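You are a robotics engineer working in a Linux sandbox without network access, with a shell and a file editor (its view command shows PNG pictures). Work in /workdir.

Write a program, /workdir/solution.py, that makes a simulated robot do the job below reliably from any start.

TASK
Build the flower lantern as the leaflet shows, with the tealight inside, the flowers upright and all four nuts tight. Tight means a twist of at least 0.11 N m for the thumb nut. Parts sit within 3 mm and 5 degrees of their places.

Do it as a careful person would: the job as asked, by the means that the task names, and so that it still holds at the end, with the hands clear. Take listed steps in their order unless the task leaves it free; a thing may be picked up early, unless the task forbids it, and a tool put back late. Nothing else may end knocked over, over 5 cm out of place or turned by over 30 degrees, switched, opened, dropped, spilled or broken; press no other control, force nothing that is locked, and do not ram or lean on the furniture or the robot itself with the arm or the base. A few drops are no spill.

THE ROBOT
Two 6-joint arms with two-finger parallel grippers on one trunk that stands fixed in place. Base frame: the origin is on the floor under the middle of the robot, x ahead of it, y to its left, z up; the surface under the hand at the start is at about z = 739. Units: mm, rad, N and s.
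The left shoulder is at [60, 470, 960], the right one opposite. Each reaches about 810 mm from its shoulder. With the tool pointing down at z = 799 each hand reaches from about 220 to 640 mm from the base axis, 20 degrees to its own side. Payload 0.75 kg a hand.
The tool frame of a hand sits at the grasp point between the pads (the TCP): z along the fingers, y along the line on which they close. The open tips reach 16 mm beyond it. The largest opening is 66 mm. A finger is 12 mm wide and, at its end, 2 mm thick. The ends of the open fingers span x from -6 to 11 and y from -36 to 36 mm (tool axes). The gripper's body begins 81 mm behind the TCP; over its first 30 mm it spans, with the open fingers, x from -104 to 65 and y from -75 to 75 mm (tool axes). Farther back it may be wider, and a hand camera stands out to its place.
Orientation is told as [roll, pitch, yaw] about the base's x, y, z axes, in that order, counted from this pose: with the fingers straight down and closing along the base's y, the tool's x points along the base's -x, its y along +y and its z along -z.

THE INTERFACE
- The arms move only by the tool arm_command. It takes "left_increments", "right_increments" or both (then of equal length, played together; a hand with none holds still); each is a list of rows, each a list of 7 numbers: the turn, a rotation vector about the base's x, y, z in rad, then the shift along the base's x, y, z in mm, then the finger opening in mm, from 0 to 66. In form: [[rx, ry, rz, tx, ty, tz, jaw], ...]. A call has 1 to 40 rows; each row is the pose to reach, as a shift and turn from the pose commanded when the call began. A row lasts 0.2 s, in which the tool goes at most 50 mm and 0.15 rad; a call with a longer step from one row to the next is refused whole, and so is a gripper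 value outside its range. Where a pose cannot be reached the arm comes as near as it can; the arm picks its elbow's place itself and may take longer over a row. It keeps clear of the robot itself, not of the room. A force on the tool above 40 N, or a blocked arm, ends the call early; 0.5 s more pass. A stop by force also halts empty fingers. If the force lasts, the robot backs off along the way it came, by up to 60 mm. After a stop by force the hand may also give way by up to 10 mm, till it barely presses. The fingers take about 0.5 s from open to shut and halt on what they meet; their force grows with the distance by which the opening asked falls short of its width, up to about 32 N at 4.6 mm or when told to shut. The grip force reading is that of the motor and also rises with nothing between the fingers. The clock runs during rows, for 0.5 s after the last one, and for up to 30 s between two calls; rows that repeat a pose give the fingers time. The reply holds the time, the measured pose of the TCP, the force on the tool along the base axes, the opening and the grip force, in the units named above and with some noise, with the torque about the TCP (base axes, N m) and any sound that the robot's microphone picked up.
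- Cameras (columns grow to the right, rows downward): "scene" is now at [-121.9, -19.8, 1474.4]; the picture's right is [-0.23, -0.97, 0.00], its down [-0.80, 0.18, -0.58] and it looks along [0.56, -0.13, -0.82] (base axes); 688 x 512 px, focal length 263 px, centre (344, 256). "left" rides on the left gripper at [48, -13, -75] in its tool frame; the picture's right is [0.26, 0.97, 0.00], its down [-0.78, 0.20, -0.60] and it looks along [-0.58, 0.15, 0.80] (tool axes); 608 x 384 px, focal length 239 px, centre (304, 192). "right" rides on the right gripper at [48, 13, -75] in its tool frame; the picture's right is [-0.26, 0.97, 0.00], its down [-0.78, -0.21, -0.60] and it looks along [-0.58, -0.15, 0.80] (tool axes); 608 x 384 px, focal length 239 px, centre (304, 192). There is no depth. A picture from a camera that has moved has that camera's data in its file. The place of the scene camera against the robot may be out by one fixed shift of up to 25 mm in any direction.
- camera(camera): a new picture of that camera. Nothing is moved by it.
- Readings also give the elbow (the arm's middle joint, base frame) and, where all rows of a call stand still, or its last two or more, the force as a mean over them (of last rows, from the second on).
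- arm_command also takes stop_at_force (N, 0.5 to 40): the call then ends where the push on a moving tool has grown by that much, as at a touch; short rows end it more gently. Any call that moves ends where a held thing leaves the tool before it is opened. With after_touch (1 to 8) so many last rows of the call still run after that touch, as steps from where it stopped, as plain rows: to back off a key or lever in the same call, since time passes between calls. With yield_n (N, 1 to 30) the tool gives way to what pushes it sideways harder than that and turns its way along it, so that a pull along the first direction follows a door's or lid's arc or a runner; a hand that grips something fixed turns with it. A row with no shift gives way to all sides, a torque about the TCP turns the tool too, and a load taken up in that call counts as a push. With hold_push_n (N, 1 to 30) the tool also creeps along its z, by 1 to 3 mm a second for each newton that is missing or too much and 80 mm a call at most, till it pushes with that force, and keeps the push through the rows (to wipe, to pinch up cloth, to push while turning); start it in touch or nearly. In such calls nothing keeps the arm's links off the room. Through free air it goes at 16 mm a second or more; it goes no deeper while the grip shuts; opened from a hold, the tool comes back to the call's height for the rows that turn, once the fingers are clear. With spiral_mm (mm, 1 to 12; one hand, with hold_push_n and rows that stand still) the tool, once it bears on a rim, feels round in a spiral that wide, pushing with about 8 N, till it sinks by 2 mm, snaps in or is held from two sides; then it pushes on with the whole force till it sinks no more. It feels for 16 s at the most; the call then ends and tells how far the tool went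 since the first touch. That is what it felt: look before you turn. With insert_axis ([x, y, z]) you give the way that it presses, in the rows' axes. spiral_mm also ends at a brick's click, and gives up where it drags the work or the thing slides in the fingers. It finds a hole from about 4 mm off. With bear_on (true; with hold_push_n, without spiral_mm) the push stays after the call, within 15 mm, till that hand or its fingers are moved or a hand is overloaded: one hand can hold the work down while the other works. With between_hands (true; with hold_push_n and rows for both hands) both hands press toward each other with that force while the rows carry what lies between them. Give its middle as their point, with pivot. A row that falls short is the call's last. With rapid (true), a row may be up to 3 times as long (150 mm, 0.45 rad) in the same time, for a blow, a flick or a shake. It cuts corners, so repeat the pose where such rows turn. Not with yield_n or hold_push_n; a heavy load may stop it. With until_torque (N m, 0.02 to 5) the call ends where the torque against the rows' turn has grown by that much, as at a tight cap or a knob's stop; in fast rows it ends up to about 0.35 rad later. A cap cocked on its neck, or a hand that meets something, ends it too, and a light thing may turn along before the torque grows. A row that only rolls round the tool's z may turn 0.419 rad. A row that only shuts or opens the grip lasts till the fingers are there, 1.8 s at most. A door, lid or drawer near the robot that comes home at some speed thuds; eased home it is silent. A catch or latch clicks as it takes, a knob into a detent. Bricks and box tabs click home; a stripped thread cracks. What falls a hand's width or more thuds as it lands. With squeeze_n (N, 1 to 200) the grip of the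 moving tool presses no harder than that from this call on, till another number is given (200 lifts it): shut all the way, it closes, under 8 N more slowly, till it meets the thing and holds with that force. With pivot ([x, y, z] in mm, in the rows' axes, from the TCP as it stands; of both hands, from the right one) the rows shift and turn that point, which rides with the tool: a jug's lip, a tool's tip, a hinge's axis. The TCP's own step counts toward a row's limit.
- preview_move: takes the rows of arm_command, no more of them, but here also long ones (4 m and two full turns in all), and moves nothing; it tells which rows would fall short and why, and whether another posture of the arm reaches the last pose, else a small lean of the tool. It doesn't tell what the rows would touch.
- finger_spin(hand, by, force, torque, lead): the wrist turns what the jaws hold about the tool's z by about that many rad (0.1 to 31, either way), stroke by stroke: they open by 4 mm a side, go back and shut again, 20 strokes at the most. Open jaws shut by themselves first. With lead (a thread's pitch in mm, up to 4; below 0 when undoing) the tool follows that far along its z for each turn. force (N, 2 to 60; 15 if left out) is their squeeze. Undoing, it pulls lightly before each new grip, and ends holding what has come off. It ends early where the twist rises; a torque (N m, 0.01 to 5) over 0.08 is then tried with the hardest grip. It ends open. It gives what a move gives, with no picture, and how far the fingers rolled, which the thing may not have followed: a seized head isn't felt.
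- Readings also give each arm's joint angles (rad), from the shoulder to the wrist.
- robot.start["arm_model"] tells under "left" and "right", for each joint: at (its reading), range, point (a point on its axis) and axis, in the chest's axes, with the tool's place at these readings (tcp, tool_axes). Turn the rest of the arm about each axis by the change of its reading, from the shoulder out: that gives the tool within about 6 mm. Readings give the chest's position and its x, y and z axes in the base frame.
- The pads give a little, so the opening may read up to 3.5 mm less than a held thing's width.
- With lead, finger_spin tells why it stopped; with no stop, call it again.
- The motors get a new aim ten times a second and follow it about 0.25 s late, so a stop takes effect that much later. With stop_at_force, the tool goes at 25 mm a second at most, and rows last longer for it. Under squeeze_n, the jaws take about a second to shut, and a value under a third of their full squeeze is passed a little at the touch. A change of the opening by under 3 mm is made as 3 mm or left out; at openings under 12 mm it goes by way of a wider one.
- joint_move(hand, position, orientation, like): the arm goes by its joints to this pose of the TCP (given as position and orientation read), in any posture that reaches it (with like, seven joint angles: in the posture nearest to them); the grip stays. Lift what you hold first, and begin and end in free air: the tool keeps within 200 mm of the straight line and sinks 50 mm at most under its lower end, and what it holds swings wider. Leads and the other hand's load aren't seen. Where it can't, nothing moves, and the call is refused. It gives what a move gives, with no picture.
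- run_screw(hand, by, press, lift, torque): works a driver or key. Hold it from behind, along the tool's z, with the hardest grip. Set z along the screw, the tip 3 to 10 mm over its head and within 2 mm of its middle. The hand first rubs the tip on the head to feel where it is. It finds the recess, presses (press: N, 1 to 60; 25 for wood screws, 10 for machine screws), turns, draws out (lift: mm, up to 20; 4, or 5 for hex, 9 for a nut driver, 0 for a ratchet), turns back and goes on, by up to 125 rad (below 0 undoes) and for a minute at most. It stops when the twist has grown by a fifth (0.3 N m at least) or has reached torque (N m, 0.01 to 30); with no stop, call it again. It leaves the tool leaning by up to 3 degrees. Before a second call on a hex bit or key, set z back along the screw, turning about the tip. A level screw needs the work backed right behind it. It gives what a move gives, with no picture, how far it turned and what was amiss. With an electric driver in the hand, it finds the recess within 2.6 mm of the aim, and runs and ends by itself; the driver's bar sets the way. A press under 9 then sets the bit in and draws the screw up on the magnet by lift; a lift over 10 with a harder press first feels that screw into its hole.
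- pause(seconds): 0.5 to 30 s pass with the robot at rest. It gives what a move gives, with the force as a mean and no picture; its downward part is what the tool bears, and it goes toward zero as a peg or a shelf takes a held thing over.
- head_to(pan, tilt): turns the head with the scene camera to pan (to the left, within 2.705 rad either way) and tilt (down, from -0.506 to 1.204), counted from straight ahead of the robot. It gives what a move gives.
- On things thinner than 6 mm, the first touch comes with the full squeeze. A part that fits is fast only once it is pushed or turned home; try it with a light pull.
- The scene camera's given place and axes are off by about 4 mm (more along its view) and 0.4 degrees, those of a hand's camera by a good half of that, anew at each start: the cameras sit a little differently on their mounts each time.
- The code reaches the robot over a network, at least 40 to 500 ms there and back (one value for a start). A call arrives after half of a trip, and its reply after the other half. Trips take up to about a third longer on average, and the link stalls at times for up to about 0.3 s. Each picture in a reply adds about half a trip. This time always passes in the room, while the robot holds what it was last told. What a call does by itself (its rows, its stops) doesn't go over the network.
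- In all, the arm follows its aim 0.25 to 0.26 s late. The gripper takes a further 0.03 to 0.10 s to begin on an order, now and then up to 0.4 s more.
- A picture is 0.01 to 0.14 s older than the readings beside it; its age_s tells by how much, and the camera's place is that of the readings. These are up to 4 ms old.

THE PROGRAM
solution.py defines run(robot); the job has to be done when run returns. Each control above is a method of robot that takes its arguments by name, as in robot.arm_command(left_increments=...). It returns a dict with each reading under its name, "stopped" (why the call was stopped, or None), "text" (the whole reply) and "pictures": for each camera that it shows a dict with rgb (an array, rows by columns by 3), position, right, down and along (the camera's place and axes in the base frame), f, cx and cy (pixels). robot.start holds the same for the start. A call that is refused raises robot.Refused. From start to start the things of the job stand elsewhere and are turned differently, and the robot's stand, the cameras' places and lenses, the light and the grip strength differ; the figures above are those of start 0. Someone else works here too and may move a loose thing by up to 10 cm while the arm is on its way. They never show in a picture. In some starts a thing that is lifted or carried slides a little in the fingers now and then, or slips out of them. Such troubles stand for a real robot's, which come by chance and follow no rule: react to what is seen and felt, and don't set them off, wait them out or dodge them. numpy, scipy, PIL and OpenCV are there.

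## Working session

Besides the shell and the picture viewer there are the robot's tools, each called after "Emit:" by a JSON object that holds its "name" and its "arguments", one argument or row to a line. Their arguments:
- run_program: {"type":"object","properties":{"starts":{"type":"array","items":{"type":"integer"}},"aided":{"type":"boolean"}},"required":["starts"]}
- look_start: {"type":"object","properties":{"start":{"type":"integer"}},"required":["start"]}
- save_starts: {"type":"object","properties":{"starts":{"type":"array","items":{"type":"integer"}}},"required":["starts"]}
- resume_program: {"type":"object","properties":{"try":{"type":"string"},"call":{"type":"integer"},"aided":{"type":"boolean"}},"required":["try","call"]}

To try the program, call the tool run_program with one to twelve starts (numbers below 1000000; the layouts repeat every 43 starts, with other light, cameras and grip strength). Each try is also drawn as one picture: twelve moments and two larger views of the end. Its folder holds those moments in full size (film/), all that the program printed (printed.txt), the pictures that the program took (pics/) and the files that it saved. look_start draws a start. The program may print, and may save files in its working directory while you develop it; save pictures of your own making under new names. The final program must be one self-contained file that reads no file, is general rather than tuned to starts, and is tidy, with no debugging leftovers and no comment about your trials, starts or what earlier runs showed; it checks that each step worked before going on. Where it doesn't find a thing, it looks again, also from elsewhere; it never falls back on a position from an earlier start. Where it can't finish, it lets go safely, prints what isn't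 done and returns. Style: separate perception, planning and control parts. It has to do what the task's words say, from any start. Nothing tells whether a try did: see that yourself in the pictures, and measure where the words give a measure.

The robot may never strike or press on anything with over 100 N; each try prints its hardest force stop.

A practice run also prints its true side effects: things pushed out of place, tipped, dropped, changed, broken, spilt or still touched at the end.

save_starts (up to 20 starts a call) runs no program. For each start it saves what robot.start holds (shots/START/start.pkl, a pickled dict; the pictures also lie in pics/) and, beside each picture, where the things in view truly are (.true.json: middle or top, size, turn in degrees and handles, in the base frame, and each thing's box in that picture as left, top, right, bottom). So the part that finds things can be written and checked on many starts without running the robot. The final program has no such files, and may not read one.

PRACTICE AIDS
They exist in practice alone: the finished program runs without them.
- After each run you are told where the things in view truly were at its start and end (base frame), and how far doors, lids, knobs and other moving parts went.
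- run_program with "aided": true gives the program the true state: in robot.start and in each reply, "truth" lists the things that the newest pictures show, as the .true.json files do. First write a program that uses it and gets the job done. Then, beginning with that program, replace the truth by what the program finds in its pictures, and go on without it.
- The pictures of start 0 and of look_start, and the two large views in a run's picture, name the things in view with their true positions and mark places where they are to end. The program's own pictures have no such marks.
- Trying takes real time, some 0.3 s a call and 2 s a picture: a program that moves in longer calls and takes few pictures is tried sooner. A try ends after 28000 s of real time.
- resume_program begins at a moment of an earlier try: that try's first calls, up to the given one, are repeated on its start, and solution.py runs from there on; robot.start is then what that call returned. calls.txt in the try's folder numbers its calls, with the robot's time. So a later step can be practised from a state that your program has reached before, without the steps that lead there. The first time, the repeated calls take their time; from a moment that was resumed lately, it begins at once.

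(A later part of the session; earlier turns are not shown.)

```bash
cd /workdir; cat dev/p6_plan.py
```

```text
# ======================================================================================
# Planning: hands, grips, places and ways
# ======================================================================================

HAND_BLOCKS = (box((-25, 25), (-75, 75), (-100, -73)),     # the fingers' rail
               box((40, 65), (-33, 33), (-115, -72)),      # the camera
               box((-110, 65), (-28, 28), (-140, -93)),    # the brackets
               box((-35, 35), (-35, 35), (-240, -100)))    # the wrist
LEAST_JOINTS = np.array([-2.0, -1.6, 0.1, -2.6, 0.3, -2.9])
MOST_JOINTS = np.array([2.0, 1.215, 2.9, 2.6, 2.1, 2.9])
WRIST_REACH = 592.0
DECK_FRONT, DECK_TOP = 194.0, 836.0  # the platform on which the arms stand, with a margin
STAND_OFF = 45.0  # from where a thing is looked at before it is gripped
LIFT = 25.0
RELEASE = 10.0    # by how much the fingers open to let go
BASE_GYRATION = 50.0  # the radius at which the board's friction on the base acts


@functools.lru_cache
def hand_model(opening):
    """The planes of the hand's convex pieces, and points along their edges."""
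    fingers = [finger_corners(opening, sign) for sign in (-1, 1)]
    halfway = [np.unique((corners[:, None] + corners).reshape(-1, 3) / 2, axis=0) for corners in HAND_BLOCKS]
    return [convex(corners) for corners in (*fingers, *HAND_BLOCKS)], np.vstack(fingers + halfway)


class Grip:
    """A way to hold a shape: the tool's pose in the shape's frame, and the width between the pads."""

    def __init__(self, point, in_tool, width, tilt, yaw=0.0, gap=9.0):
        self.tool = pose(point, tool_axes(0, -tilt, yaw)) @ pose(-np.array(in_tool, float))
        self.held = inverse(self.tool)
        self.point, self.width, self.tilt = point, width, tilt
        self.opening = min(FULL_OPENING, width + 2 * gap)


def tilts(least, most):
    return np.radians([t for t in (*range(-90, -10, 10), *range(-10, 30, 5), *range(30, 91, 10)) if least <= t <= most])


GRIPS = {
    POST: [Grip(UP * (POST_HEIGHT - 15), (2, 0, 4 if abs(t) < 0.65 else 11), POST_WIDTH, t) for t in tilts(-60, 60)],
    PANE: [Grip(UP * (PANE_HEIGHT - 12), (2, 0, 2 if abs(t) < 0.3 else 7), PANE_THICKNESS, t) for t in tilts(-30, 30)],
    ROOF: [Grip(UP * 22, (1, 0, 6), 2 * KNOB_RADIUS, t, yaw) for t in tilts(0, 30) for yaw in np.arange(4) * np.pi / 8],
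    NUT: [Grip(UP * NUT_HEIGHT / 2, (0, 0, 12.5), 2 * NUT_RADIUS, t, gap=7) for t in (*tilts(-80, 60), *wrap(tilts(-80, 60) + np.pi))],
    TEALIGHT: [Grip(UP * 15, (1.5, 0, 11), 2 * TEALIGHT_RADIUS, t) for t in tilts(-90, 90)],
}
MOST_TILT = {TEALIGHT: 0.1, POST: 0.6, PANE: 0.6, ROOF: 0.6, NUT: 0.0}
BUILDING_GRIPS = {shape: [grip for grip in grips if abs(grip.tilt) <= MOST_TILT[shape]] for shape, grips in GRIPS.items()}


def as_released(shape, held):
    """The pose, over its place on the board, in which a held part is let go: a round one that is held at
    a steep angle is left to tip onto its foot or, where the hand can't lean that far, laid on its side or head."""
    tilt = np.arctan2(-held[2, 0], -held[2, 2])
    if shape.turns or abs(tilt) < 0.6:
        return np.eye(4)
    least = abs(tilt) - (0.95 if tilt > 0 else 0.8)
    turn = max(least, min(abs(tilt) - 0.45, 0.6)) if least < 0.86 else max(least + 0.08, np.pi / 2) if least < 1.85 else np.pi
    return grounded(shape, shape.middle, rot_y(-np.sign(tilt) * turn), 0)


def grounded(shape, middle, axes, ground):
    """The pose of a shape that touches the ground with these axes, under the point middle."""
    return pose([*(middle - axes @ shape.middle)[:2], resting(shape, axes, ground)], axes)


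def at_rest(part, ground):
    """The pose to which a part tips when it is let go."""
    axis = part.pose[:3, 2]
    nearest = np.sign(axis[2]) * UP if abs(axis[2]) > 0.5 else unit(axis * [1, 1, 0])
    return grounded(part.shape, part.middle, turn_between(axis, nearest) @ part.pose[:3, :3], ground)


def trailing(T, grip, step):
    """The pose of the base at T once it has been dragged by step; held by a round rod, it swings into line."""
    for _ in range(8):
        swing = np.cross(T[:3, :3] @ grip.point, step / 8)[2] / BASE_GYRATION ** 2 if grip.width == ROD_WIDTH else 0.0
        T = standing(*(T[:3, 3] + step / 8), yaw_of(T) + swing)
    return T


def meets_deck(T, opening):
    points = apply(T, hand_model(round(opening))[1])
    return ((points[:, 0] < DECK_FRONT) & (points[:, 2] < DECK_TOP)).any()


def backed(T, distance):
    return T @ pose((0, 0, -distance))


def wrists(tools):
    return tools[..., :3, 3] - Kinematics.HAND * tools[..., :3, 2]


def stretch_cost(distance, limit=WRIST_REACH):
    return np.where(distance < limit, (np.maximum(distance - 545, 0) / 25) ** 2, np.inf)


def lean_cost(tools):
    lean = np.arccos(np.clip(-tools[..., 2, 2], -1, 1))
    return np.where(lean < 1.1, (lean / 0.4) ** 2, np.inf)


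class Planner:
    """Chooses hands, grips, places and ways; a cost of infinity stands for impossible."""

    def __init__(self, bench, kinematics):
        self.bench, self.kinematics = bench, kinematics

    def shoulder(self, side):
        return apply(self.kinematics[side].stand, self.kinematics[side].shoulder)

    def stretch(self, side, points):
        return np.linalg.norm(points - self.shoulder(side), axis=-1)

    def obstacles(self, *without):
        return np.vstack([part.skin for part in self.bench.others(*without)])

    def clearance(self, T, opening, obstacles):
        """How far the hand at T stays from the obstacles' points, the ground and the leaflet."""
        solids, corners = hand_model(round(opening))
        corners = apply(T, corners)
        on_board = apply(inverse(self.bench.board), corners)
        behind = BOARD_SIZE[0] / 2 + 45 + 0.5 * on_board[:, 2].clip(0) - on_board[:, 0]
        least = min(behind.min(), 3 * self.bench.height_over_ground(corners).min())
        points = obstacles[(obstacles > corners.min(0) - [20, 20, 0.5]).all(1) & (obstacles < corners.max(0) + 20).all(1)]
        if len(points):
            points = apply(inverse(T), points)
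            least = min(least, *(outside_by(planes, points).min() for planes in solids))
        return least

    def posture_cost(self, side, T, opening):
        """The hand has to be clear of the deck both where it is and where the robot reads it to be."""
        q = self.kinematics[side].reading_for(T)
        if q is None or (q < LEAST_JOINTS).any() or (q > MOST_JOINTS).any():
            return np.inf
        if meets_deck(raised(T, 4), opening) or meets_deck(self.kinematics[side].forward(q), opening):
            return np.inf
        return 0.15 * q[5] ** 2 + 0.3 * q[3] ** 2 + (max(q[1] - 1.12, 0) / 0.02) ** 2

    def rough_costs(self, side, tools, shifts, back):
        """The cost of reaching the tool poses, also shifted by each of the shifts and backed by back."""
        points = [wrists(tools), wrists(backed(tools, back)), *(wrists(tools) + shift for shift in shifts)]
        return stretch_cost(self.stretch(side, np.array(points)).max(0)) + lean_cost(tools)

    def best_tool(self, side, tools, shifts, opening, obstacles, back=0.0):
        """The cost of the cheapest of the tool poses, and that pose."""
        costs, best = self.rough_costs(side, tools, shifts, back), (np.inf, None)
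        for k in np.argsort(costs):
            if costs[k] >= best[0]:
                break
            cost = costs[k] + max(self.posture_cost(side, T, opening) for T in (tools[k], backed(tools[k], back), shifted(tools[k], shifts[-1])))
            if cost < best[0]:
                room = min(self.clearance(backed(tools[k], d), opening, obstacles) for d in {0, back / 2, back})
                cost += (6 / room) ** 2 if room > 1.5 else np.inf
                if cost < best[0]:
                    best = cost, tools[k]
        return best

    def taking(self, side, part, grip, obstacles):
        """The cost of taking a part with a grip, and the tool's pose for it."""
        tools = part.pose @ symmetries(part.shape) @ grip.tool
        return self.best_tool(side, tools, [LIFT * UP], grip.opening, obstacles, STAND_OFF)

    def putting(self, side, shape, places, held, width, obstacles, lift=LIFT):
        """The cost of putting a shape, at held in the tool's frame, on the best of the places."""
        tools = np.vstack([place @ symmetries(shape, True) @ as_released(shape, held) @ inverse(held) for place in places])
        return self.best_tool(side, tools, [lift * UP], width + RELEASE, obstacles)

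    def building(self, side, shape, seat, held, width, obstacles):
        """The cost of filling a seat, and the tool's pose there."""
        return self.putting(side, shape, [self.bench.seat_pose(shape, seat)], held, width, obstacles, ENTRY[shape] + 12)

    def building_options(self, shape):
        """For each open seat, the hardest first, the (cost, side, grip) with which it can be filled."""
        obstacles, options = self.obstacles(), {}
        for seat in self.bench.open_seats(shape):
            ways = [(self.building(side, shape, seat, grip.held, grip.width, obstacles)[0], side, grip)
                    for side in SIDES for grip in BUILDING_GRIPS[shape]]
            options[seat] = sorted((way for way in ways if way[0] < np.inf), key=lambda way: way[0])
        return dict(sorted(options.items(), key=lambda item: -item[1][0][0] if item[1] else 0))

    def direct(self, parts, ways):
        """The cheapest (part, side, grip) that takes one of the parts in one of the ways, or None."""
        best = np.inf, None
        for part in parts:
            obstacles = self.obstacles(part)
            for cost, side, grip in ways:
                if cost < best[0]:
                    cost += self.taking(side, part, grip, obstacles)[0]
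                    if cost < best[0]:
                        best = cost, (part, side, grip)
        return best[1]

    def spots(self, shape, points, avoided=()):
        """Places for a shape that are clear of the points, and the cost of their crowding, which is high among
        the avoided points. The roof lies square to the board; round things may also stand just beside it."""
        bench = self.bench
        places = box(np.arange(-135, 136, 15), np.arange(-300, 301, 15), (0,))
        if not shape.turns:
            beside = BOARD_SIZE[1] / 2 + shape.radius + 30
            places = np.vstack([places, box(np.arange(-120, 61, 15), (-beside, beside), (-BOARD_SIZE[2],))])
        size, norm = (ROOF_SIDE / 2, np.inf) if shape is ROOF else (shape.radius, 2)
        room, tall_room, later_room = (KDTree(apply(inverse(bench.board), p)[:, :2]).query(places[:, :2], p=norm)[0] - size
                                       for p in (points, points[points[:, 2] > bench.level + 60], np.reshape(avoided, (-1, 3))))
        off_board, places = places[:, 2] < 0, apply(bench.board, places)
        free = (room > 12) & (off_board | (bench.beyond_edge(places) < -min(size + 4.5, 30)))
        costs = (20 / room.clip(1)) ** 2 + (70 / (tall_room + size).clip(1)) ** 2 + 10 * (later_room < 12) + 2 * off_board
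        return places[free], costs[free]

    def reach_costs(self, side, places, shape, held, limit):
        """Roughly the cost of having a part at the places, with the hand leaning the best way."""
        tool = as_released(shape, held) @ inverse(held)
        wrist, away = wrists(tool), places - self.shoulder(side)
        distance = np.hypot(np.hypot(away[:, 0], away[:, 1]) - np.hypot(*wrist[:2]), away[:, 2] + wrist[2] + LIFT)
        return stretch_cost(distance, limit) + lean_cost(tool)

    def setting_down(self, part, holds, users, reserved=np.zeros((0, 3)), avoided=()):
        """The cheapest (cost, index of the hold, place) to set a part down from one of the holds
        (cost, side, held, width), if possible where one of the users (side, grip) can take it."""
        shape, obstacles, best = part.shape, self.obstacles(part), (np.inf, None, None)
        places, crowding = self.spots(shape, np.vstack([obstacles, reserved]), avoided)
        later = np.min([self.reach_costs(side, places, shape, grip.held, np.inf) for side, grip in users], 0)
        costs = np.array([cost + self.reach_costs(side, places, shape, held, WRIST_REACH) for cost, side, held, _ in holds])
        yaws = yaw_of(self.bench.board) + np.arange(4 if shape is POST else 1) * np.pi / 8
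        for k in np.argsort(costs.min(0) + crowding + later)[:80]:
            if costs[:, k].min() + crowding[k] + later[k] >= best[0] - 2:
                break
            for index, yaw in itertools.product(np.argsort(costs[:, k])[:4], yaws):
                cost, side, held, width = holds[index]
                there = Part(shape, standing(*places[k], yaw))
                cost += crowding[k] + self.putting(side, shape, [there.pose], held, width, obstacles)[0]
                if cost < best[0]:
                    cost += min(later[k] + 15, *(self.taking(user, there, grip, obstacles)[0] for user, grip in users))
                    best = min(best, (cost, index, there.pose), key=lambda plan: plan[0])
        return best

    def takes(self, part, *without):
        """The (cost, side, grip) with which a part can be taken, were some others not there."""
        obstacles = self.obstacles(part, *without)
        takes = ((self.taking(side, part, grip, obstacles)[0], side, grip) for side in SIDES for grip in GRIPS[part.shape])
        return (take for take in takes if take[0] < np.inf)

    def shifting(self, part, users, reserved, avoided):
        """The cheapest (cost, part, side, grip, place) to take a part and set it down, see setting_down."""
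        takes = list(self.takes(part))
        holds = [(cost + 25 * int(tilt_of(as_released(part.shape, grip.held))), side, grip.held, grip.width) for cost, side, grip in takes]
        cost, index, place = self.setting_down(part, holds, users, reserved, avoided) if takes else (np.inf, None, None)
        return (cost, part, *takes[index][1:], place) if cost < np.inf else (np.inf, part, None, None, None)

    def hindering(self, part):
        """The fewest loose neighbours that keep the hands from a part."""
        near = [other for other in self.bench.loose() if other.shape not in (BASE, PANE) and other is not part
                and np.linalg.norm(other.middle - part.middle) < 160]
        groups = (group for count in range(3) for group in itertools.combinations(near, count))
        return next((group for group in groups if any(self.takes(part, *group))), ())

    def handles(self):
        """The grips by which the lantern can be dragged, in lists of one width."""
        bench, leans = self.bench, np.radians(np.arange(-40, 41, 10))
        if bench.built(ROOF):
            return [[Grip(UP * (POST_TOP + 22), (1, 0, 6), 2 * KNOB_RADIUS, t, k * np.pi / 8) for t in tilts(0, 30) for k in range(16)]]
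        handles = []
        for seat, place in enumerate(ROD_PLACES):
            kinds = [(65, 4, ROD_WIDTH, 16) if seat in bench.open_seats(POST) else (85, 4, POST_WIDTH, 4)]
            for height, depth, width, turns in kinds + [(ROD_TOP - 5, 12, ROD_WIDTH, 16)] * bool(bench.built(PANE)):
                handles.append([Grip(place + UP * height, (2, 0, depth), width, t, 2 * np.pi * k / turns) for t in leans for k in range(turns)])
        return handles

    def dragging(self, route):
        """The (side, grip, route) to drag the lantern along the route, or along as much of it as can be."""
        base, lantern = self.bench.base.pose, self.bench.lantern()
        own, passed = self.obstacles(*self.bench.others(*lantern)), self.obstacles(*lantern)[::5]
        own, passed = (points[points[:, 2] > self.bench.level + 35] for points in (own, passed))
        while len(route) > 1:
            options = []
            for grips in self.handles():
                poses = list(itertools.accumulate(np.diff(route, axis=0), lambda T, step: trailing(T, grips[0], step), initial=base))
                shifts = np.array([apply(T, grips[0].point) for T in poses]) - apply(base, grips[0].point)
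                swing = np.ptp(np.unwrap([yaw_of(T) for T in poses]))
                leading = unit(base[:2, :3] @ grips[0].point) @ unit(route[-1, :2])
                obstacles = np.vstack([own, *(np.vstack([passed, apply(T @ inverse(base), own[::5])]) - shift for T, shift in zip(poses, shifts))])
                tools = base @ np.array([grip.tool for grip in grips])
                for side in SIDES if swing < 1.9 else ():
                    cost, tool = self.best_tool(side, tools, shifts + LIFT * UP, grips[0].opening, obstacles, STAND_OFF)
                    if tool is not None:
                        options.append((cost - leading + 2 * swing ** 2, side, grips[abs(tools - tool).sum((1, 2)).argmin()]))
            if options:
                return (*min(options, key=lambda option: option[0])[1:], route)
            route = route[:len(route) * 3 // 4]
        raise Trouble("the lantern can't be dragged")

    def aloft(self, side, T, load):
        """T raised till the hand and load, points in its frame, are over all on the bench."""
        lowest = apply(T, np.vstack([hand_model(round(FULL_OPENING))[1], load]))[:, 2].min()
        return self.drawn_in(side, raised(T, max(0, self.bench.ceiling() - lowest)))

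    def drawn_in(self, side, T):
        """T shifted toward the shoulder as far as the arm's reach needs."""
        inward = unit((self.shoulder(side) - wrists(T)) * [1, 1, 0])
        while self.stretch(side, wrists(T)) > WRIST_REACH + 4:
            T = shifted(T, 2 * inward)
        return T

    def way(self, side, start, goal, load):
        """Tool poses that lead from start to goal: up, across and down, unless it is near."""
        step = difference(goal, start)
        if np.hypot(*step[:2]) < 12 and np.linalg.norm(step[3:]) < 0.12:
            return between(start, goal)
        kinematics = self.kinematics[side]
        up, over = (self.aloft(side, T, load) for T in (start, goal))
        a, b = (kinematics.reading_for(T) for T in (up, over))
        across = [self.aloft(side, kinematics.true_tool(q), load) for q in np.linspace(a, b, 2 + int(abs(b - a).max() / 0.15))]
        return between(start, up) + across[1:] + between(over, goal)


# ======================================================================================
# Planning: where the lantern stands
# ======================================================================================

class Sites:
    """The arms reach over the lantern only on some of the board. This plans, on a grid of shifts
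    from its present place, where it stands for each of the leaflet's steps that are left."""

    GRID = 20.0
    SHIFT_COST = 3.0        # of moving the lantern or another part
    OUT_OF_REACH = 70.0     # the cost of a seat that has to be filled with the lantern elsewhere
    PASSING, STANDING = 16.0, 45.0  # the room that it needs from loose parts

    def __init__(self, planner, stay=True):
        self.planner, self.bench = planner, planner.bench
        self.base = self.bench.base.pose
        shifts = box(np.arange(-300, 301, self.GRID), np.arange(-600, 601, self.GRID), (0,))
        self.shifts = shifts[np.argsort(np.linalg.norm(shifts, axis=1))]
        room = np.minimum(-self.bench.beyond_edge(self.base[:3, 3] + self.shifts) - 62,
                          np.min([self.gaps(part.skin[::9], True) for part in self.bench.racks + self.bench.loose(PANE)], 0) - 20)
        allowed = room >= min(0, room[0] - 2)
        self.shifts, self.cramped = self.shifts[allowed], -0.2 * room[allowed].clip(max=0)
        self.cramped += 100 * (not stay) * (np.linalg.norm(self.shifts, axis=1) < 50)
        self.margin = 7.0 * self.shifts.any(1)  # a move doesn't end exactly where it should
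        self.gap_to = {part: self.gaps(part.skin[::5], part.shape is POST) for part in self.bench.loose() if part.shape not in (BASE, PANE)}
        self.clearing = {part: self.SHIFT_COST * (50 if not any(planner.takes(part)) else 2 if part.shape.turns else 1) for part in self.gap_to}
        self.costs = {shape: self.step_costs(shape) for shape in steps_from(self.bench.due())}
        self.routes = self.plan()
        self.next_route = self.routes[self.bench.due()]

    def gaps(self, points, swinging=False):
        """How far the nearest of the points lies outside the base's outline, at each shift."""
        tree, shifts = KDTree(apply(inverse(self.base), points)[:, :2]), (self.shifts @ self.base[:3, :3])[:, :2]
        gaps = tree.query(shifts, p=np.inf)[0] - BASE_SIDE / 2
        return np.minimum(gaps, tree.query(shifts)[0] - BASE.radius + 10) if swinging else gaps

    def filling_costs(self, side, shape, seat, grip, lantern):
        """The cost of filling a seat, at each shift."""
        tools = self.bench.seat_pose(shape, seat) @ symmetries(shape, True) @ grip.tool
        distance = self.planner.stretch(side, wrists(tools) + UP * (ENTRY[shape] + 12) + self.shifts[:, None])
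        costs = np.where(distance + self.margin[:, None] < WRIST_REACH, (np.maximum(distance - 565, 0) / 18) ** 2, np.inf) + 0.1 * lean_cost(tools)
        clear = [np.isfinite(costs[:, k]).any() and self.planner.clearance(T, grip.width + RELEASE, lantern) > 3 for k, T in enumerate(tools)]
        return costs[:, clear].min(1, initial=np.inf)

    def fetching_costs(self, side, part, grip):
        """The cost of taking a part from beside the lantern, at each shift."""
        tools = part.pose @ symmetries(part.shape, tilt_of(part.pose) < 1) @ grip.tool
        costs = np.full(len(self.shifts), np.inf)
        for T, cost in zip(tools, self.planner.rough_costs(side, tools, [LIFT * UP], STAND_OFF)):
            if cost < np.inf:
                points = apply(T, hand_model(round(grip.opening))[1])
                costs = np.minimum(costs, np.where(self.gaps(points[points[:, 2] < self.bench.level + ROD_TOP + 4]) > self.margin - 7, 0.1 * cost, np.inf))
        return costs

    def relay_costs(self, side, part):
        """The cost of shifting a part to where a hand can take it to build it in, at each shift."""
        planner, shape = self.planner, part.shape
        staying = [other for other in self.gap_to if other is not part and other.shape in steps_from(shape)] + self.bench.racks
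        places, costs = planner.spots(shape, np.vstack([other.skin[::5] for other in staying] or [np.zeros((0, 3))]))
        takes = [planner.reach_costs(taker, places, shape, grip.held, WRIST_REACH - 8) for taker in SIDES for grip in GRIPS[shape][::2]
                 if planner.rough_costs(taker, part.pose @ symmetries(shape) @ grip.tool, [LIFT * UP], STAND_OFF).min() < np.inf]
        costs = costs + np.min(takes or [np.full(len(places), np.inf)], 0)
        costs += np.min([planner.reach_costs(side, places, shape, grip.held, WRIST_REACH - 8) for grip in BUILDING_GRIPS[shape]], 0)
        away = (places - self.base[:3, 3] - self.shifts[:, None]) @ self.base[:3, :2]
        clear = abs(away).max(2) - BASE_SIDE / 2 > max(65, shape.radius + 15) + self.margin[:, None]
        return self.SHIFT_COST + np.where(clear, 0.3 * costs, np.inf).min(1, initial=40)

    def step_costs(self, shape):
        """The cost of building in what is left of a shape, at each shift."""
        bench = self.bench
        earlier = [other for other in SEATS if other not in steps_from(shape)]
        lantern = np.vstack([bench.base.skin, *(apply(self.base @ seat, other.skin) for other in earlier for seat in SEATS[other])])
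        seats, parts = bench.open_seats(shape), bench.loose(shape)
        table = np.full((len(seats), len(seats), len(self.shifts)), np.inf)
        for side in SIDES:
            relays = [np.inf if shape is PANE else self.relay_costs(side, part) for part in parts]
            for grip in BUILDING_GRIPS[shape]:
                filling = np.array([self.filling_costs(side, shape, seat, grip, lantern) for seat in seats])
                fetching = np.zeros_like(filling)
                for row, part, relay in zip(fetching, parts, relays):
                    row += np.minimum(relay, self.fetching_costs(side, part, grip))
                table = np.minimum(table, fetching[:, None] + filling)
        orders = itertools.permutations(range(len(seats)))
        return np.min([table[range(len(seats)), order].clip(max=self.OUT_OF_REACH).sum(0) for order in orders], 0)

    def hems_in(self, part):
        """At each shift, whether a part has to be cleared away before the lantern is moved there."""
        return self.gap_to[part] < (self.PASSING if part.shape is ROOF else self.STANDING)

    def move_costs(self, shape):
        """The cost of moving the lantern from each shift to each before a step, and the shift passed last on the way."""
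        lengths = np.linalg.norm(self.shifts[:, None] - self.shifts, axis=2)
        late = PANE not in steps_from(shape) or self.bench.built(PANE)
        steps, arriving = lengths / 300, np.full(len(lengths), self.SHIFT_COST * (4 if late else 1))
        for part, gap in self.gap_to.items():
            if part.shape in steps_from(shape):
                hit = gap < min(self.PASSING, gap[0] - 1)
                steps += self.clearing[part] * np.outer(~hit, hit)
                arriving += self.clearing[part] * (self.hems_in(part) & ~hit)
        costs, before = dijkstra(np.where(lengths < 1.5 * self.GRID, steps, 0), return_predecessors=True)
        return (costs + arriving) * (lengths > 0), before

    def plan(self):
        """For each shape that is left, the indices of the shifts along which the lantern moves before it is built in."""
        value, choices = 0, []
        for shape in reversed(steps_from(self.bench.due())):
            costs, before = self.move_costs(shape)
            costs += value + self.costs[shape] + self.cramped
            value = costs.min(1)
            choices.insert(0, (shape, costs.argmin(1), before))
        here, routes = 0, {}
        for shape, goals, before in choices:
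            route = [goals[here]]
            while route[0] != here:
                route.insert(0, before[here, route[0]])
            here, routes[shape] = route[-1], route
        log("sites %.1f" % value[0], [tuple((self.base[:2, 3] + self.shifts[r[-1]][:2]).round().astype(int).tolist()) for r in routes.values()])
        return routes

    def hopeless(self):
        shape = self.bench.due()
        return self.costs[shape].min() >= self.OUT_OF_REACH * len(self.bench.open_seats(shape))

    def blockers(self):
        """The loose parts that are in the way of the next move."""
        route = self.next_route
        return [part for part, gap in self.gap_to.items()
                if gap[route[1:]].min() < min(self.PASSING, gap[0] - 1) or self.hems_in(part)[route[-1]]]

    def users(self, shape):
        """The (side, grip) that are likely to build in a shape."""
        place = self.base[:3, 3] + self.shifts[self.routes[shape][-1]]
        distances = {side: self.planner.stretch(side, place) for side in SIDES}
        return [(side, grip) for side in SIDES if distances[side] < min(distances.values()) + 40 for grip in BUILDING_GRIPS[shape][::2]]

    def swept(self, route, shape):
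        """Points that mark the room which the lantern needs from a shape, along a route and at its end."""
        outline = box(*[np.linspace(-BASE_SIDE / 2, BASE_SIDE / 2, 13)] * 2, (0,))
        return np.vstack([*(apply(self.base, 1.15 * outline) + self.shifts[k] for k in route),
                          apply(self.base, (1.65 if len(route) > 1 and shape is not ROOF else 1) * outline) + self.shifts[route[-1]],
                          apply(self.base, outline) + self.shifts[route[-1]] + UP * ROD_TOP])

    def shifting(self, part, users=None, keep_clear=()):
        """Planner.shifting to a place that the lantern doesn't need, nor the hands to get at some other parts."""
        routes = [route for shape, route in self.routes.items() if part.shape in steps_from(shape)]
        reserved, avoided = ([self.swept(route, part.shape) for route in chosen] for chosen in (routes[:1], routes))
        reserved += [other.middle + radius * ring_directions(24) for other in keep_clear for radius in range(20, 141, 20)]
        return self.planner.shifting(part, users or self.users(part.shape), np.vstack(reserved), np.vstack(avoided))
```

```bash
cd /workdir; cat dev/p5_world.py dev/p5z_find.py; cat dev/hooks.py
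```

```text
# ======================================================================================
# What is known of the bench
# ======================================================================================

TABLE = 739.0
RACK = Shape("rack", "tan", 4.0, 2).block((52, 18, 13)).finish()
POST_TOP = POCKET_FLOOR + POST_HEIGHT

# Where the parts belong, in the base's frame, in the leaflet's order.
SEATS = {
    TEALIGHT: [pose(UP * BASE_TOP)],
    POST: [pose(place + UP * POCKET_FLOOR) for place in ROD_PLACES],
    PANE: [standing(0, 0, BASE_TOP, k * np.pi / 2) @ pose((0, 40, 0)) for k in range(4)],
    ROOF: [pose(UP * POST_TOP)],
    NUT: [pose(place + UP * (POST_TOP + ROOF_PLATE)) for place in ROD_PLACES],
}
# How far above its seat a part first meets what guides it there.
ENTRY = {TEALIGHT: RING_TOP - BASE_TOP, POST: ROD_TOP - POCKET_FLOOR, PANE: POST_TOP - BASE_TOP,
         ROOF: ROD_TOP - POST_TOP, NUT: ROD_TOP - POST_TOP - ROOF_PLATE}


def steps_from(shape):
    return list(SEATS)[list(SEATS).index(shape):]


class Part:
    """A thing at its pose; seat is its number among SEATS once it is built in."""

    def __init__(self, shape, T):
        self.shape, self.pose, self.seat = shape, T, None
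        self.tight = self.retried = False

    @property
    def middle(self):
        return apply(self.pose, self.shape.middle)

    @property
    def skin(self):
        return apply(self.pose, self.shape.skin)


class Bench:
    """The board, the parts and the panes' racks."""

    def __init__(self):
        self.board = pose((450, 0, TABLE + BOARD_SIZE[2]))  # the middle of its top, until it is found
        self.base = Part(BASE, self.board)
        self.parts, self.racks = [self.base], []

    @property
    def level(self):
        return self.board[2, 3]

    def loose(self, shape=None):
        return [part for part in self.parts if shape in (None, part.shape) and part.seat is None]

    def built(self, shape=None):
        return [part for part in self.parts if shape in (None, part.shape) and part.seat is not None]

    def lantern(self):
        return [self.base, *self.built()]

    def open_seats(self, shape):
        return [k for k in range(len(SEATS[shape])) if k not in [part.seat for part in self.built(shape)]]

    def missing(self, shape):
        return len(SEATS[shape]) - sum(part.shape is shape for part in self.parts)

    def due(self):
        """The shape that is to be built in next, or None."""
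        return next((shape for shape in SEATS if self.open_seats(shape)), None)

    def riders(self):
        """The parts that are built in, with their poses in the base's frame."""
        return [Part(part.shape, inverse(self.base.pose) @ part.pose) for part in self.built()]

    def seat_pose(self, shape, seat):
        return self.base.pose @ SEATS[shape][seat]

    def others(self, *parts):
        return [part for part in self.parts + self.racks if part not in parts]

    def move_base(self, T):
        change, self.base.pose = T @ inverse(self.base.pose), T
        for part in self.built():
            part.pose = change @ part.pose

    def beyond_edge(self, points):
        """How far points lie outside the board's outline."""
        return (abs(apply(inverse(self.board), points)[..., :2]) - BOARD_SIZE[:2] / 2).max(-1)

    def outward(self, point):
        """The direction in which the board's nearest edge faces."""
        local = apply(inverse(self.board), point)[:2]
        axis = np.argmax(abs(local) - BOARD_SIZE[:2] / 2)
        return self.board[:3, axis] * np.sign(local[axis])

    def height_over_ground(self, points):
        """The distance of points from the board or the table."""
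        over = points[..., 2] - self.level
        return np.minimum(np.maximum(over, self.beyond_edge(points)), over + BOARD_SIZE[2])

    def bears(self, part):
        """Whether a loose part rests on the board or the table, or on the roof between the rods."""
        local = apply(inverse(self.base.pose), part.skin) - UP * (POST_TOP + ROOF_PLATE)
        on_roof = abs(local[:, 2].min()) < 5 and 6 < np.linalg.norm((ROD_PLACES - local.mean(0))[:, :2], axis=1).min() < 50
        return abs(self.height_over_ground(part.skin).min()) < 6 or on_roof and bool(self.built(ROOF))

    def ceiling(self):
        """The height above which all is clear."""
        return max([self.level + ROD_TOP] + [part.pose[2, 3] + part.shape.height for part in self.built()]) + 18


# ======================================================================================
# Perception: finding the board and the parts
# ======================================================================================

def white_balance(views):
    """The gains that make the pale, nearly grey things in one camera's views neutral."""
    pixels = np.vstack([view.rgb[::4, ::4][view.free[::4, ::4] > 0] for view in views]).astype(np.float32)
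    pixels = pixels[(pixels.min(1) > 90) & (pixels.max(1) < 250)]
    gains = np.ones(3, np.float32)
    for allowed in (0.25, 0.12, 0.08):
        tints = np.diff(np.log(pixels * gains), axis=1)
        pale = np.median(pixels[np.linalg.norm(tints, axis=1) < allowed], 0)
        gains = 188 / pale
    return gains


class Votes:
    """How far the views agree that each point of a grid has each colour."""

    def __init__(self, views, low, high, step):
        self.step = step
        self.points = np.mgrid[tuple(slice(a, b, step) for a, b in zip(low, high))].transpose(3, 1, 2, 0).astype(np.float32)
        self.shares = np.zeros((len(COLOURS), *self.points.shape[:3]), np.float32)
        weights = np.full(self.points.shape[:3], 0.3, np.float32)
        for view in views:
            colours = view.colours
            for level, points in enumerate(self.points):
                pixels, depth = view.project(points)
                weight = sample(view.free, pixels, cv2.INTER_NEAREST) * (depth > 60) * np.clip(300 / depth.clip(1), 0, 1.5) ** 2
                weights[level] += weight
                for shares, colour in zip(self.shares, colours[:-1]):
                    shares[level] += weight * sample(colour, pixels) / 255
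        self.shares /= weights

    def match(self, shape, axes, foot):
        """For each place of the grid's plan, how well the shape fits there with these axes and
        with its origin at the height foot."""
        middle = axes @ shape.middle
        half = int(shape.bound / self.step) + 3
        plan = np.mgrid[-half:half + 1, -half:half + 1, 0:1][..., 0].transpose(1, 2, 0) * self.step
        inner, outer = np.zeros((2, *self.points.shape[1:3]))
        counts = np.full(2, 1e-6)
        for shares, height in zip(self.shares[COLOURS.index(shape.colour)], self.points[:, 0, 0, 2]):
            if abs(height - foot - middle[2]) < shape.bound + 10:
                local = (plan + middle * [1, 1, 0] + UP * (height - foot)) @ axes
                outside = np.min([outside_by(planes, local) for planes in shape.solids], 0)
                for k, (total, mask) in enumerate(((inner, outside < 0.4), (outer, (outside > 5) & (outside < 11) & (height > foot)))):
                    if mask.any():
                        total += cv2.filter2D(shares, -1, mask.astype(np.float32), borderType=cv2.BORDER_CONSTANT)
                        counts[k] += mask.sum()
        return inner / counts[0] - 0.8 * outer / counts[1]

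    def forget(self, part):
        """Takes out the votes that a known part accounts for."""
        near = np.linalg.norm(self.points - part.middle, axis=-1) < part.shape.bound + 14
        local = apply(inverse(part.pose), self.points[near])
        if part.shape is BASE:  # with all the space under the roof
            local[:, 2] -= local[:, 2].clip(max=POST_TOP - BASE_TOP)
        margin = 12 if part.shape is NUT else 8 if part.shape is BASE else 5
        near[near] = np.min([outside_by(planes, local) for planes in part.shape.solids], 0) < margin
        self.shares[:, near] = 0

    def candidates(self, shape, attitudes, count):
        """The best (score, pose) of the shape over the (axes, foot) given, no two at one place."""
        scores = np.array([self.match(shape, axes, foot) for axes, foot in attitudes])
        best, found = scores.max(0), []
        for _ in range(count):
            i, j = np.unravel_index(best.argmax(), best.shape)
            axes, foot = attitudes[scores[:, i, j].argmax()]
            place = self.points[0, i, j]
            found.append((best[i, j], pose([*(place - axes @ shape.middle)[:2], foot], axes)))
            best[np.linalg.norm(self.points[0] - place, axis=-1) < max(15, 0.7 * shape.radius)] = -1
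        return found


def find_board(views):
    """The pose of the middle of the board's top."""
    votes = Votes(views, (100, -600, TABLE + 5), (800, 600, TABLE + 6), 5.0)
    guess = votes.candidates(BOARD, [(rot_z(yaw), TABLE) for yaw in np.arange(-0.3, 0.31, 0.03)], 1)[0][1]
    fit = fit_shape(BOARD, guess, spread_of([6, 6, 3], [0.01, 0.01, 0.02]), views)
    if fit.support < 0.3:
        raise Trouble("the board was not found")
    return fit.pose @ pose(UP * BOARD_SIZE[2])


FLAME = Shape("flame", "flame", 2.0, 0).drum(3.5, 12).finish()
FLAME_FOOT = TEALIGHT_HEIGHT + 3


def resting(shape, axes, ground):
    """The height of the origin of a shape that lies on the ground with these axes."""
    return ground - (shape.skin @ axes[2]).min()


def flat_guesses(shape, votes, bench, count, fallen):
    """Likely poses of a part with flat sides, in lists of one: standing or, a post, fallen."""
    step = 10 / shape.bound
    turns = [rot_z(yaw) for yaw in np.arange(0, 2 * np.pi / shape.turns, 0.4 if shape is POST else step)]
    attitudes = [(axes, bench.level) for axes in turns]
    if fallen and shape is not PANE:
        turns += [rot_z(yaw) @ rot_x(np.pi / 2) for yaw in np.arange(0, np.pi, step) if shape is POST]
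        attitudes = [(axes, resting(shape, axes, ground)) for axes in turns for ground in (bench.level, bench.level - BOARD_SIZE[2])]
    return [(score, [T]) for score, T in votes.candidates(shape, attitudes, count)]


def round_guesses(shape, votes, bench, count):
    """Lists of likely poses of a nut or the tealight: upright, tipped over the board's edge, or on its side."""
    mark, anchor = (NUT, NUT.middle) if shape is NUT else (FLAME, FLAME.middle + UP * FLAME_FOOT)
    feet = [*(bench.level + anchor[2] - mark.middle[2] - np.arange(0, 13 if shape is NUT else 25, 3)),
            *(roof.pose[2, 3] + ROOF_PLATE + 4 for roof in bench.built(ROOF))]
    guesses = []
    for score, T in votes.candidates(mark, [(np.eye(3), foot) for foot in feet], count):
        point = apply(T, mark.middle)
        turns = [np.eye(3)]
        if bench.beyond_edge(point) > -shape.radius:
            turns += [rot(lean * np.cross(UP, bench.outward(point))) for lean in (0.3, 0.55, 0.8)]
        turns += [rot(np.pi / 2 * out) for out in ring_directions(12)[:6 if shape is NUT else 12]]
        guesses.append((score, [pose(point - axes @ anchor, axes) for axes in turns]))
    return guesses


def nearest_views(views, point, count):
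    """The views that show a point from nearest."""
    showing = [view for view in views if view.shows(point)]
    return sorted(showing, key=lambda view: np.linalg.norm(view.eye - point))[:count]


def fit_loose(shape, poses, views, bench):
    """The best fit of a loose part, from some poses at one place."""
    near, best = nearest_views(views, apply(poses[0], shape.middle), 6), Fit(poses[0], None)
    for T in poses:
        lean = 0.03 if shape is PANE else 0.004 if shape.turns and tilt_of(T) < 0.1 else 0.1
        spread = spread_of([2.5, 2.5, 0.7 if shape.turns else 2], [lean, lean, 0.2 if shape is POST else 0.08])
        fit = fit_shape(shape, T, carried(spread, T[:3, 3] - apply(T, shape.middle)), near, bench.others())
        if shape is PANE and fit.support > 0.45:
            fit = max(fit, fit_racked(fit.pose, 2.0, near, bench.others()), key=lambda fit: fit.support)
        if fit.seen > 150 and fit.support > best.support + 0.02:
            best = fit
        if best.support > (0.75 if shape is NUT else 0.6) and tilt_of(best.pose) < 0.15 and bench.beyond_edge(best.pose[:3, 3]) < -3:
            break
    return best


def accept(shape, fit, bench, least):
    """Adds a fitted part to the bench if it is well supported, rests on something and is a new one."""
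    part = Part(shape, fit.pose)
    log("  ", shape.name, "0.00", txt(fit.pose @ pose(shape.middle)), "%.2f %d" % (fit.support, fit.seen))
    if (fit.support > least and bench.missing(shape) and bench.bears(part)
            and all(np.linalg.norm(part.middle - other.middle) > 16 for other in bench.parts)):
        bench.parts.append(part)


def find_parts(shape, views, votes, bench, fallen):
    """Adds to the bench the missing parts of a shape that the views show."""
    count, doubtful = bench.missing(shape) + 4, []
    for score, poses in flat_guesses(shape, votes, bench, count, fallen) if shape.turns else round_guesses(shape, votes, bench, count):
        if bench.missing(shape) and score > 0.1:
            doubtful.append(fit_loose(shape, poses, views, bench))
            accept(shape, doubtful[-1], bench, 0.72)
    for fit in sorted(doubtful, key=lambda fit: -fit.support) if bench.missing(shape) else ():
        on_leaflet = shape.turns and bench.beyond_edge(fit.pose[:3, 3]) > 25  # where its drawings pass for parts
        accept(shape, fit, bench, 0.65 if on_leaflet else 0.45 if shape is NUT else 0.48)


def swung(T, pivot, most):
    """T, and T turned ever farther about an upright axis through the pivot."""
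    angles = sorted(0.12 * np.arange(-int(most / 0.12), int(most / 0.12) + 1), key=abs)
    return [standing(*pivot, angle) @ pose(-np.array(pivot)) @ T for angle in angles]


def fit_lantern(guesses, spread, views, bench, *ignored):
    """The best fit of the base with what is built on it; the first good one ends the search."""
    best, others, riders = Fit(None, None), bench.others(*bench.lantern(), *ignored), bench.riders()
    for T in guesses:
        near = views if len(views) < 3 else nearest_views(views, apply(T, BASE.middle), 5)
        fit = fit_shape(BASE, levelled(T), spread, near, others, riders=riders)
        log("   lantern", txt(fit.pose), mm(difference(fit.pose, bench.base.pose)), "%.2f %d" % (fit.support, fit.seen))
        if best.pose is None or fit.support > best.support + 0.02:
            best = fit
        if best.support > (0.58 if bench.built(ROOF) else 0.68):
            break
    return best


def find_lantern(views, votes, bench):
    """Finds the base, with what is built on it, where it was or else anywhere."""
    last = bench.base.pose
    mark, height = (ROOF, POST_TOP) if bench.built(ROOF) else (BASE, 0)
    attitudes = [(rot_z(yaw), bench.level + height) for yaw in np.arange(0, np.pi / 2, 0.1)]
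    guesses = [raised(T, -height) @ turn for _, T in votes.candidates(mark, attitudes, 2)
               for turn in sorted(symmetries(BASE), key=lambda turn: abs(wrap(yaw_of(T @ turn) - yaw_of(last))))]
    symmetric = all(len(bench.built(shape)) in (0, len(SEATS[shape])) for shape in SEATS)
    best = fit_lantern([last, *guesses[::4 if symmetric else 1]], spread_of([4, 4, 0.7], [0.003, 0.003, 0.08]), views, bench)
    if best.support < 0.42:
        raise Trouble("the lantern's base was not found")
    bench.move_base(best.pose)


def look_at_seat(shape, seat, views, bench, others, least, slack):
    """The part that the views show at or just over a seat, or None. Its seat is set if it seems less than slack over it."""
    best, lean = Fit(None, None), 0.04 if shape is TEALIGHT else 0.01
    for height in (0, 5):
        guess = raised(bench.seat_pose(shape, seat), height)
        fit = fit_shape(shape, guess, spread_of([0.7, 0.7, 2], [lean, lean, 0.1 if shape is POST else 0.01]), views, others)
        if fit.support > best.support + 0.05:
            best = fit
    if best.support < least:
        return None
    part, off = Part(shape, best.pose), difference(best.pose, bench.seat_pose(shape, seat))
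    log("   at seat", shape.name, seat, mm(off), "%.2f %d" % (best.support, best.seen))
    if shape is NUT and off[2] < ENTRY[NUT] or off[2] < slack and tilt_of(best.pose) < 0.03 * slack:
        part.seat, part.pose = seat, raised(bench.seat_pose(shape, seat), off[2] * (shape is NUT))
    return part


def take_stock(views, bench, in_hands, first):
    """Finds anew where the lantern and all the loose parts are: where they were, in the lantern, or elsewhere."""
    middle = bench.board[:3, 3]
    votes = Votes(views, middle - [200, 420, 9], middle + [240, 420, 150 if bench.built(ROOF) else 90], 4.0)
    known = [part for part in bench.loose() if part not in (bench.base, *in_hands)]
    bench.parts = [part for part in bench.lantern() if part.shape is not NUT or part.tight] + in_hands
    find_lantern(views, votes, bench)
    for part in known:
        accept(part.shape, fit_loose(part.shape, [part.pose], views, bench), bench, 0.66)
    shape = bench.due()
    for seat in bench.open_seats(shape) if shape and not first else ():
        if bench.missing(shape):
            near = nearest_views(views, bench.seat_pose(shape, seat)[:3, 3], 6)
            bench.parts += filter(None, [look_at_seat(shape, seat, near, bench, bench.others(), 0.6, 2.8)])
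    for shape in (ROOF, POST, PANE, NUT, TEALIGHT):
        if bench.missing(shape):
            for part in bench.parts:
                votes.forget(part)
            find_parts(shape, views, votes, bench, fallen=not first)
    for pane in bench.loose(PANE) if first else ():
        if all(np.linalg.norm(pane.middle - rack.middle) > 50 for rack in bench.racks):
            bench.racks.append(Part(RACK, standing(*pane.pose[:2, 3], bench.level, yaw_of(pane.pose))))


# ---- development hooks
import os, pickle, time, traceback, io
np.set_printoptions(precision=2, suppress=True, linewidth=200)
NAMES = {'lantern base': BASE, 'battery tealight': TEALIGHT, 'lantern roof': ROOF, 'grooved post': POST, 'flower pane': PANE, 'thumb nut': NUT}
SPY = None
class Spy:
    def __init__(s, r):
        s.r = r; s.start = r.start; s.Refused = r.Refused; s.truth = []; s.seen = {}; s.n = CALL0; s.t = 0; s.pics = 0; s.note(r.start); s.calls = []
    def note(s, rep):
        T = rep.get('truth')
        s.t = rep.get('t', s.t)
        if T: s.truth = T if isinstance(T, list) else sum(T.values(), []); s.watch()
    def watch(s):
        B = [t for t in s.truth if t['name'] == 'lantern base' and 'centre' in t]
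        if not B: return
        b = B[0]; near = [t for t in s.truth if t['name'] in NAMES and 'centre' in t and t is not b and np.hypot(t['centre'][0] - b['centre'][0], t['centre'][1] - b['centre'][1]) < 64 and t['centre'][2] < (890 if 'roof' in t['name'] else 880)]
        for t in [b] + near:
            if t['name'] == 'thumb nut': continue
            a = np.degrees(np.arctan2(t['centre'][1] - b['centre'][1], t['centre'][0] - b['centre'][0]))
            key = t['name'][-4:] + ('@%d' % (round(a / 45) * 45) if NAMES[t['name']] in (POST, PANE) else '')
            usual = {'base': 809, 'ight': 786, 'post': 810, 'pane': 813, 'roof': 877}[key[:4]]
            now = (t['centre'][2] - usual, t['tilt'])
            was = s.seen.get(key, (0, 0))
            if abs(now[0] - was[0]) >= 2 or abs(now[1] - was[1]) >= 2:
                s.seen[key] = now
                with open('watch.txt', 'a') as f: print(s.n, round(s.t), key, *now, file=f)
    def __getattr__(s, n):
        f = getattr(s.r, n)
        def g(**k):
            s.n += 1
            rep = f(**k); s.note(rep)
            if n != 'camera':
                s.calls.append((s.n, n, k, {a: b for a, b in rep.items() if a not in ('pictures', 'truth')}))
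                if rep.get('stopped'): log('      STOP', rep['stopped'])
            return rep
        return g
def log(*a):
    with open('log.txt', 'a') as f: print('%4d %4.0f' % (SPY.n, SPY.t), *a, file=f)
def txt(T): return "(%.1f %.1f %.1f yaw %.1f tilt %.1f)" % (*T[:3, 3], np.degrees(yaw_of(T)), np.degrees(tilt_of(T)))
def mm(d): return (d * [1, 1, 1, 1e3, 1e3, 1e3]).round(1)
def truth_note(): return ''
def log_trouble(): log('TROUBLE', traceback.format_exc().strip().split('\n')[-1], [l.split(', in ')[-1] for l in traceback.format_exc().split('\n') if ', in ' in l])
def debug(view, shape, T, others, held, riders=(), support=0):
    size = 300
    px = group_edges([Part(shape, np.eye(4)), *riders], T, view, others, held)[0]
    W = view.tool @ T if held else T
    if len(px): c = (px.min(0) + px.max(0)) / 2; r = (px.max(0) - px.min(0)).max() / 2 + 14
    else: c = view.project(W[:3, 3])[0]; r = 80
    s = size / 2 / r; M = np.array([[s, 0, size / 2 - c[0] * s], [0, s, size / 2 - c[1] * s]])
    im = cv2.warpAffine(view.rgb[..., ::-1].copy(), M, (size, size), flags=cv2.INTER_CUBIC); im = ((im / 255.) ** 0.7 * 255).astype(np.uint8)
    for p in px: cv2.circle(im, tuple(int(round(a * 16)) for a in (p - c) * s + size / 2), 11, (0, 255, 0), -1, cv2.LINE_AA, 4)
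    cv2.putText(im, '%d %s%s %.2f' % (SPY.n, shape.name, ' held' * held, support), (4, 16), 0, 0.55, (0, 255, 255), 2)
    os.makedirs('dbg', exist_ok=True); cv2.imwrite('dbg/%04d_%s.jpg' % (SPY.n, shape.name), im)
    mine = [t for t in SPY.truth if NAMES.get(t['name']) is shape and 'centre' in t]
    if mine:
        m = apply(W, shape.middle); t = min(mine, key=lambda t: np.linalg.norm(m - t['centre']))
        log('        true', t['centre'], t['yaw'], t['tilt'], 'mine-true', (m - t['centre']).round(1))
SHAPES = {s.name: s for s in (BASE, POST, ROOF, NUT, TEALIGHT, PANE, RACK, BOARD)}
def plain(B):
    parts = B.bench.parts
    P = lambda p: dict(vars(p), shape=p.shape.name)
    return dict(board=B.bench.board, parts=[P(p) for p in parts], racks=[P(p) for p in B.bench.racks],
                top={k: v for k, v in vars(B).items() if isinstance(v, (int, bool, float))},
                arms={k: dict(mount=h.arm.kinematics.mount, errors=h.arm.kinematics.errors, stand=h.arm.kinematics.stand, bias=h.arm.bias, jaw=h.arm.jaw, balance=h.arm.balance, order=h.arm.order,
                              part=None if h.part is None else parts.index(h.part), held=h.held, grip=None if h.part is None else GRIPS[h.part.shape].index(h.grip)) for k, h in B.hands.items()})
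def restore(B, S):
    def P(d):
        p = Part(SHAPES[d['shape']], d['pose']); vars(p).update(d, shape=p.shape); return p
    B.bench.board = S['board']; B.bench.parts = [P(d) for d in S['parts']]; B.bench.base = B.bench.parts[0]; B.bench.racks = [P(d) for d in S['racks']]
    vars(B).update(S['top'])
    for k, h in B.hands.items():
        a = S['arms'][k]; K = h.arm.kinematics; K.mount, K.errors, K.stand = a['mount'], a['errors'], a['stand']
        h.arm.bias, h.arm.jaw, h.arm.balance, h.arm.order = a['bias'], a['jaw'], a['balance'], a['order']
        if a['part'] is not None: h.part = B.bench.parts[a['part']]; h.held = a['held']; h.grip = GRIPS[h.part.shape][a['grip']]
_step, _run, _init, _look_round, _take_charge = Builder.step, run, Builder.__init__, Builder.look_round, Arm.take_charge
STATE = {}
def step(self):
    os.makedirs('state', exist_ok=True); pickle.dump(plain(self), open('state/%04d.pkl' % SPY.n, 'wb'))
    pickle.dump(SPY.calls, open('calls.pkl', 'wb'))
    if STOP(self): raise SystemExit
    _step(self)
def init(self, robot):
    _init(self, robot)
    if RESUME: restore(self, pickle.load(open(RESUME, 'rb')))
def look_round(self):
    if RESUME and not STATE: STATE[0] = 1; return
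    _look_round(self)
Builder.step, Builder.__init__, Builder.look_round = step, init, look_round
def run(robot):
    global SPY
    SPY = Spy(robot); t = time.time(); c = time.process_time()
    if RESUME:
        Arm.take_charge = lambda s: _take_charge(s) if STATE else None
        r = dict(robot.start)
        if 'left_position' not in r: r = dict(SPY.pause(seconds=0.5))
        pic = dict(position=[0, 0, 0], right=[1, 0, 0], down=[0, 1, 0], along=[0, 0, 1])
        r['pictures'] = dict(left=pic, right=pic); SPY.start = r
    try: _run(SPY)
    except SystemExit: print('stopped')
    except Exception: print(traceback.format_exc()[-1500:])
    pickle.dump(SPY.calls, open('calls.pkl', 'wb'))
    print('calls %d sim %.0f real %.0f cpu %.0f' % (SPY.n, SPY.t, time.time() - t, time.process_time() - c))
```

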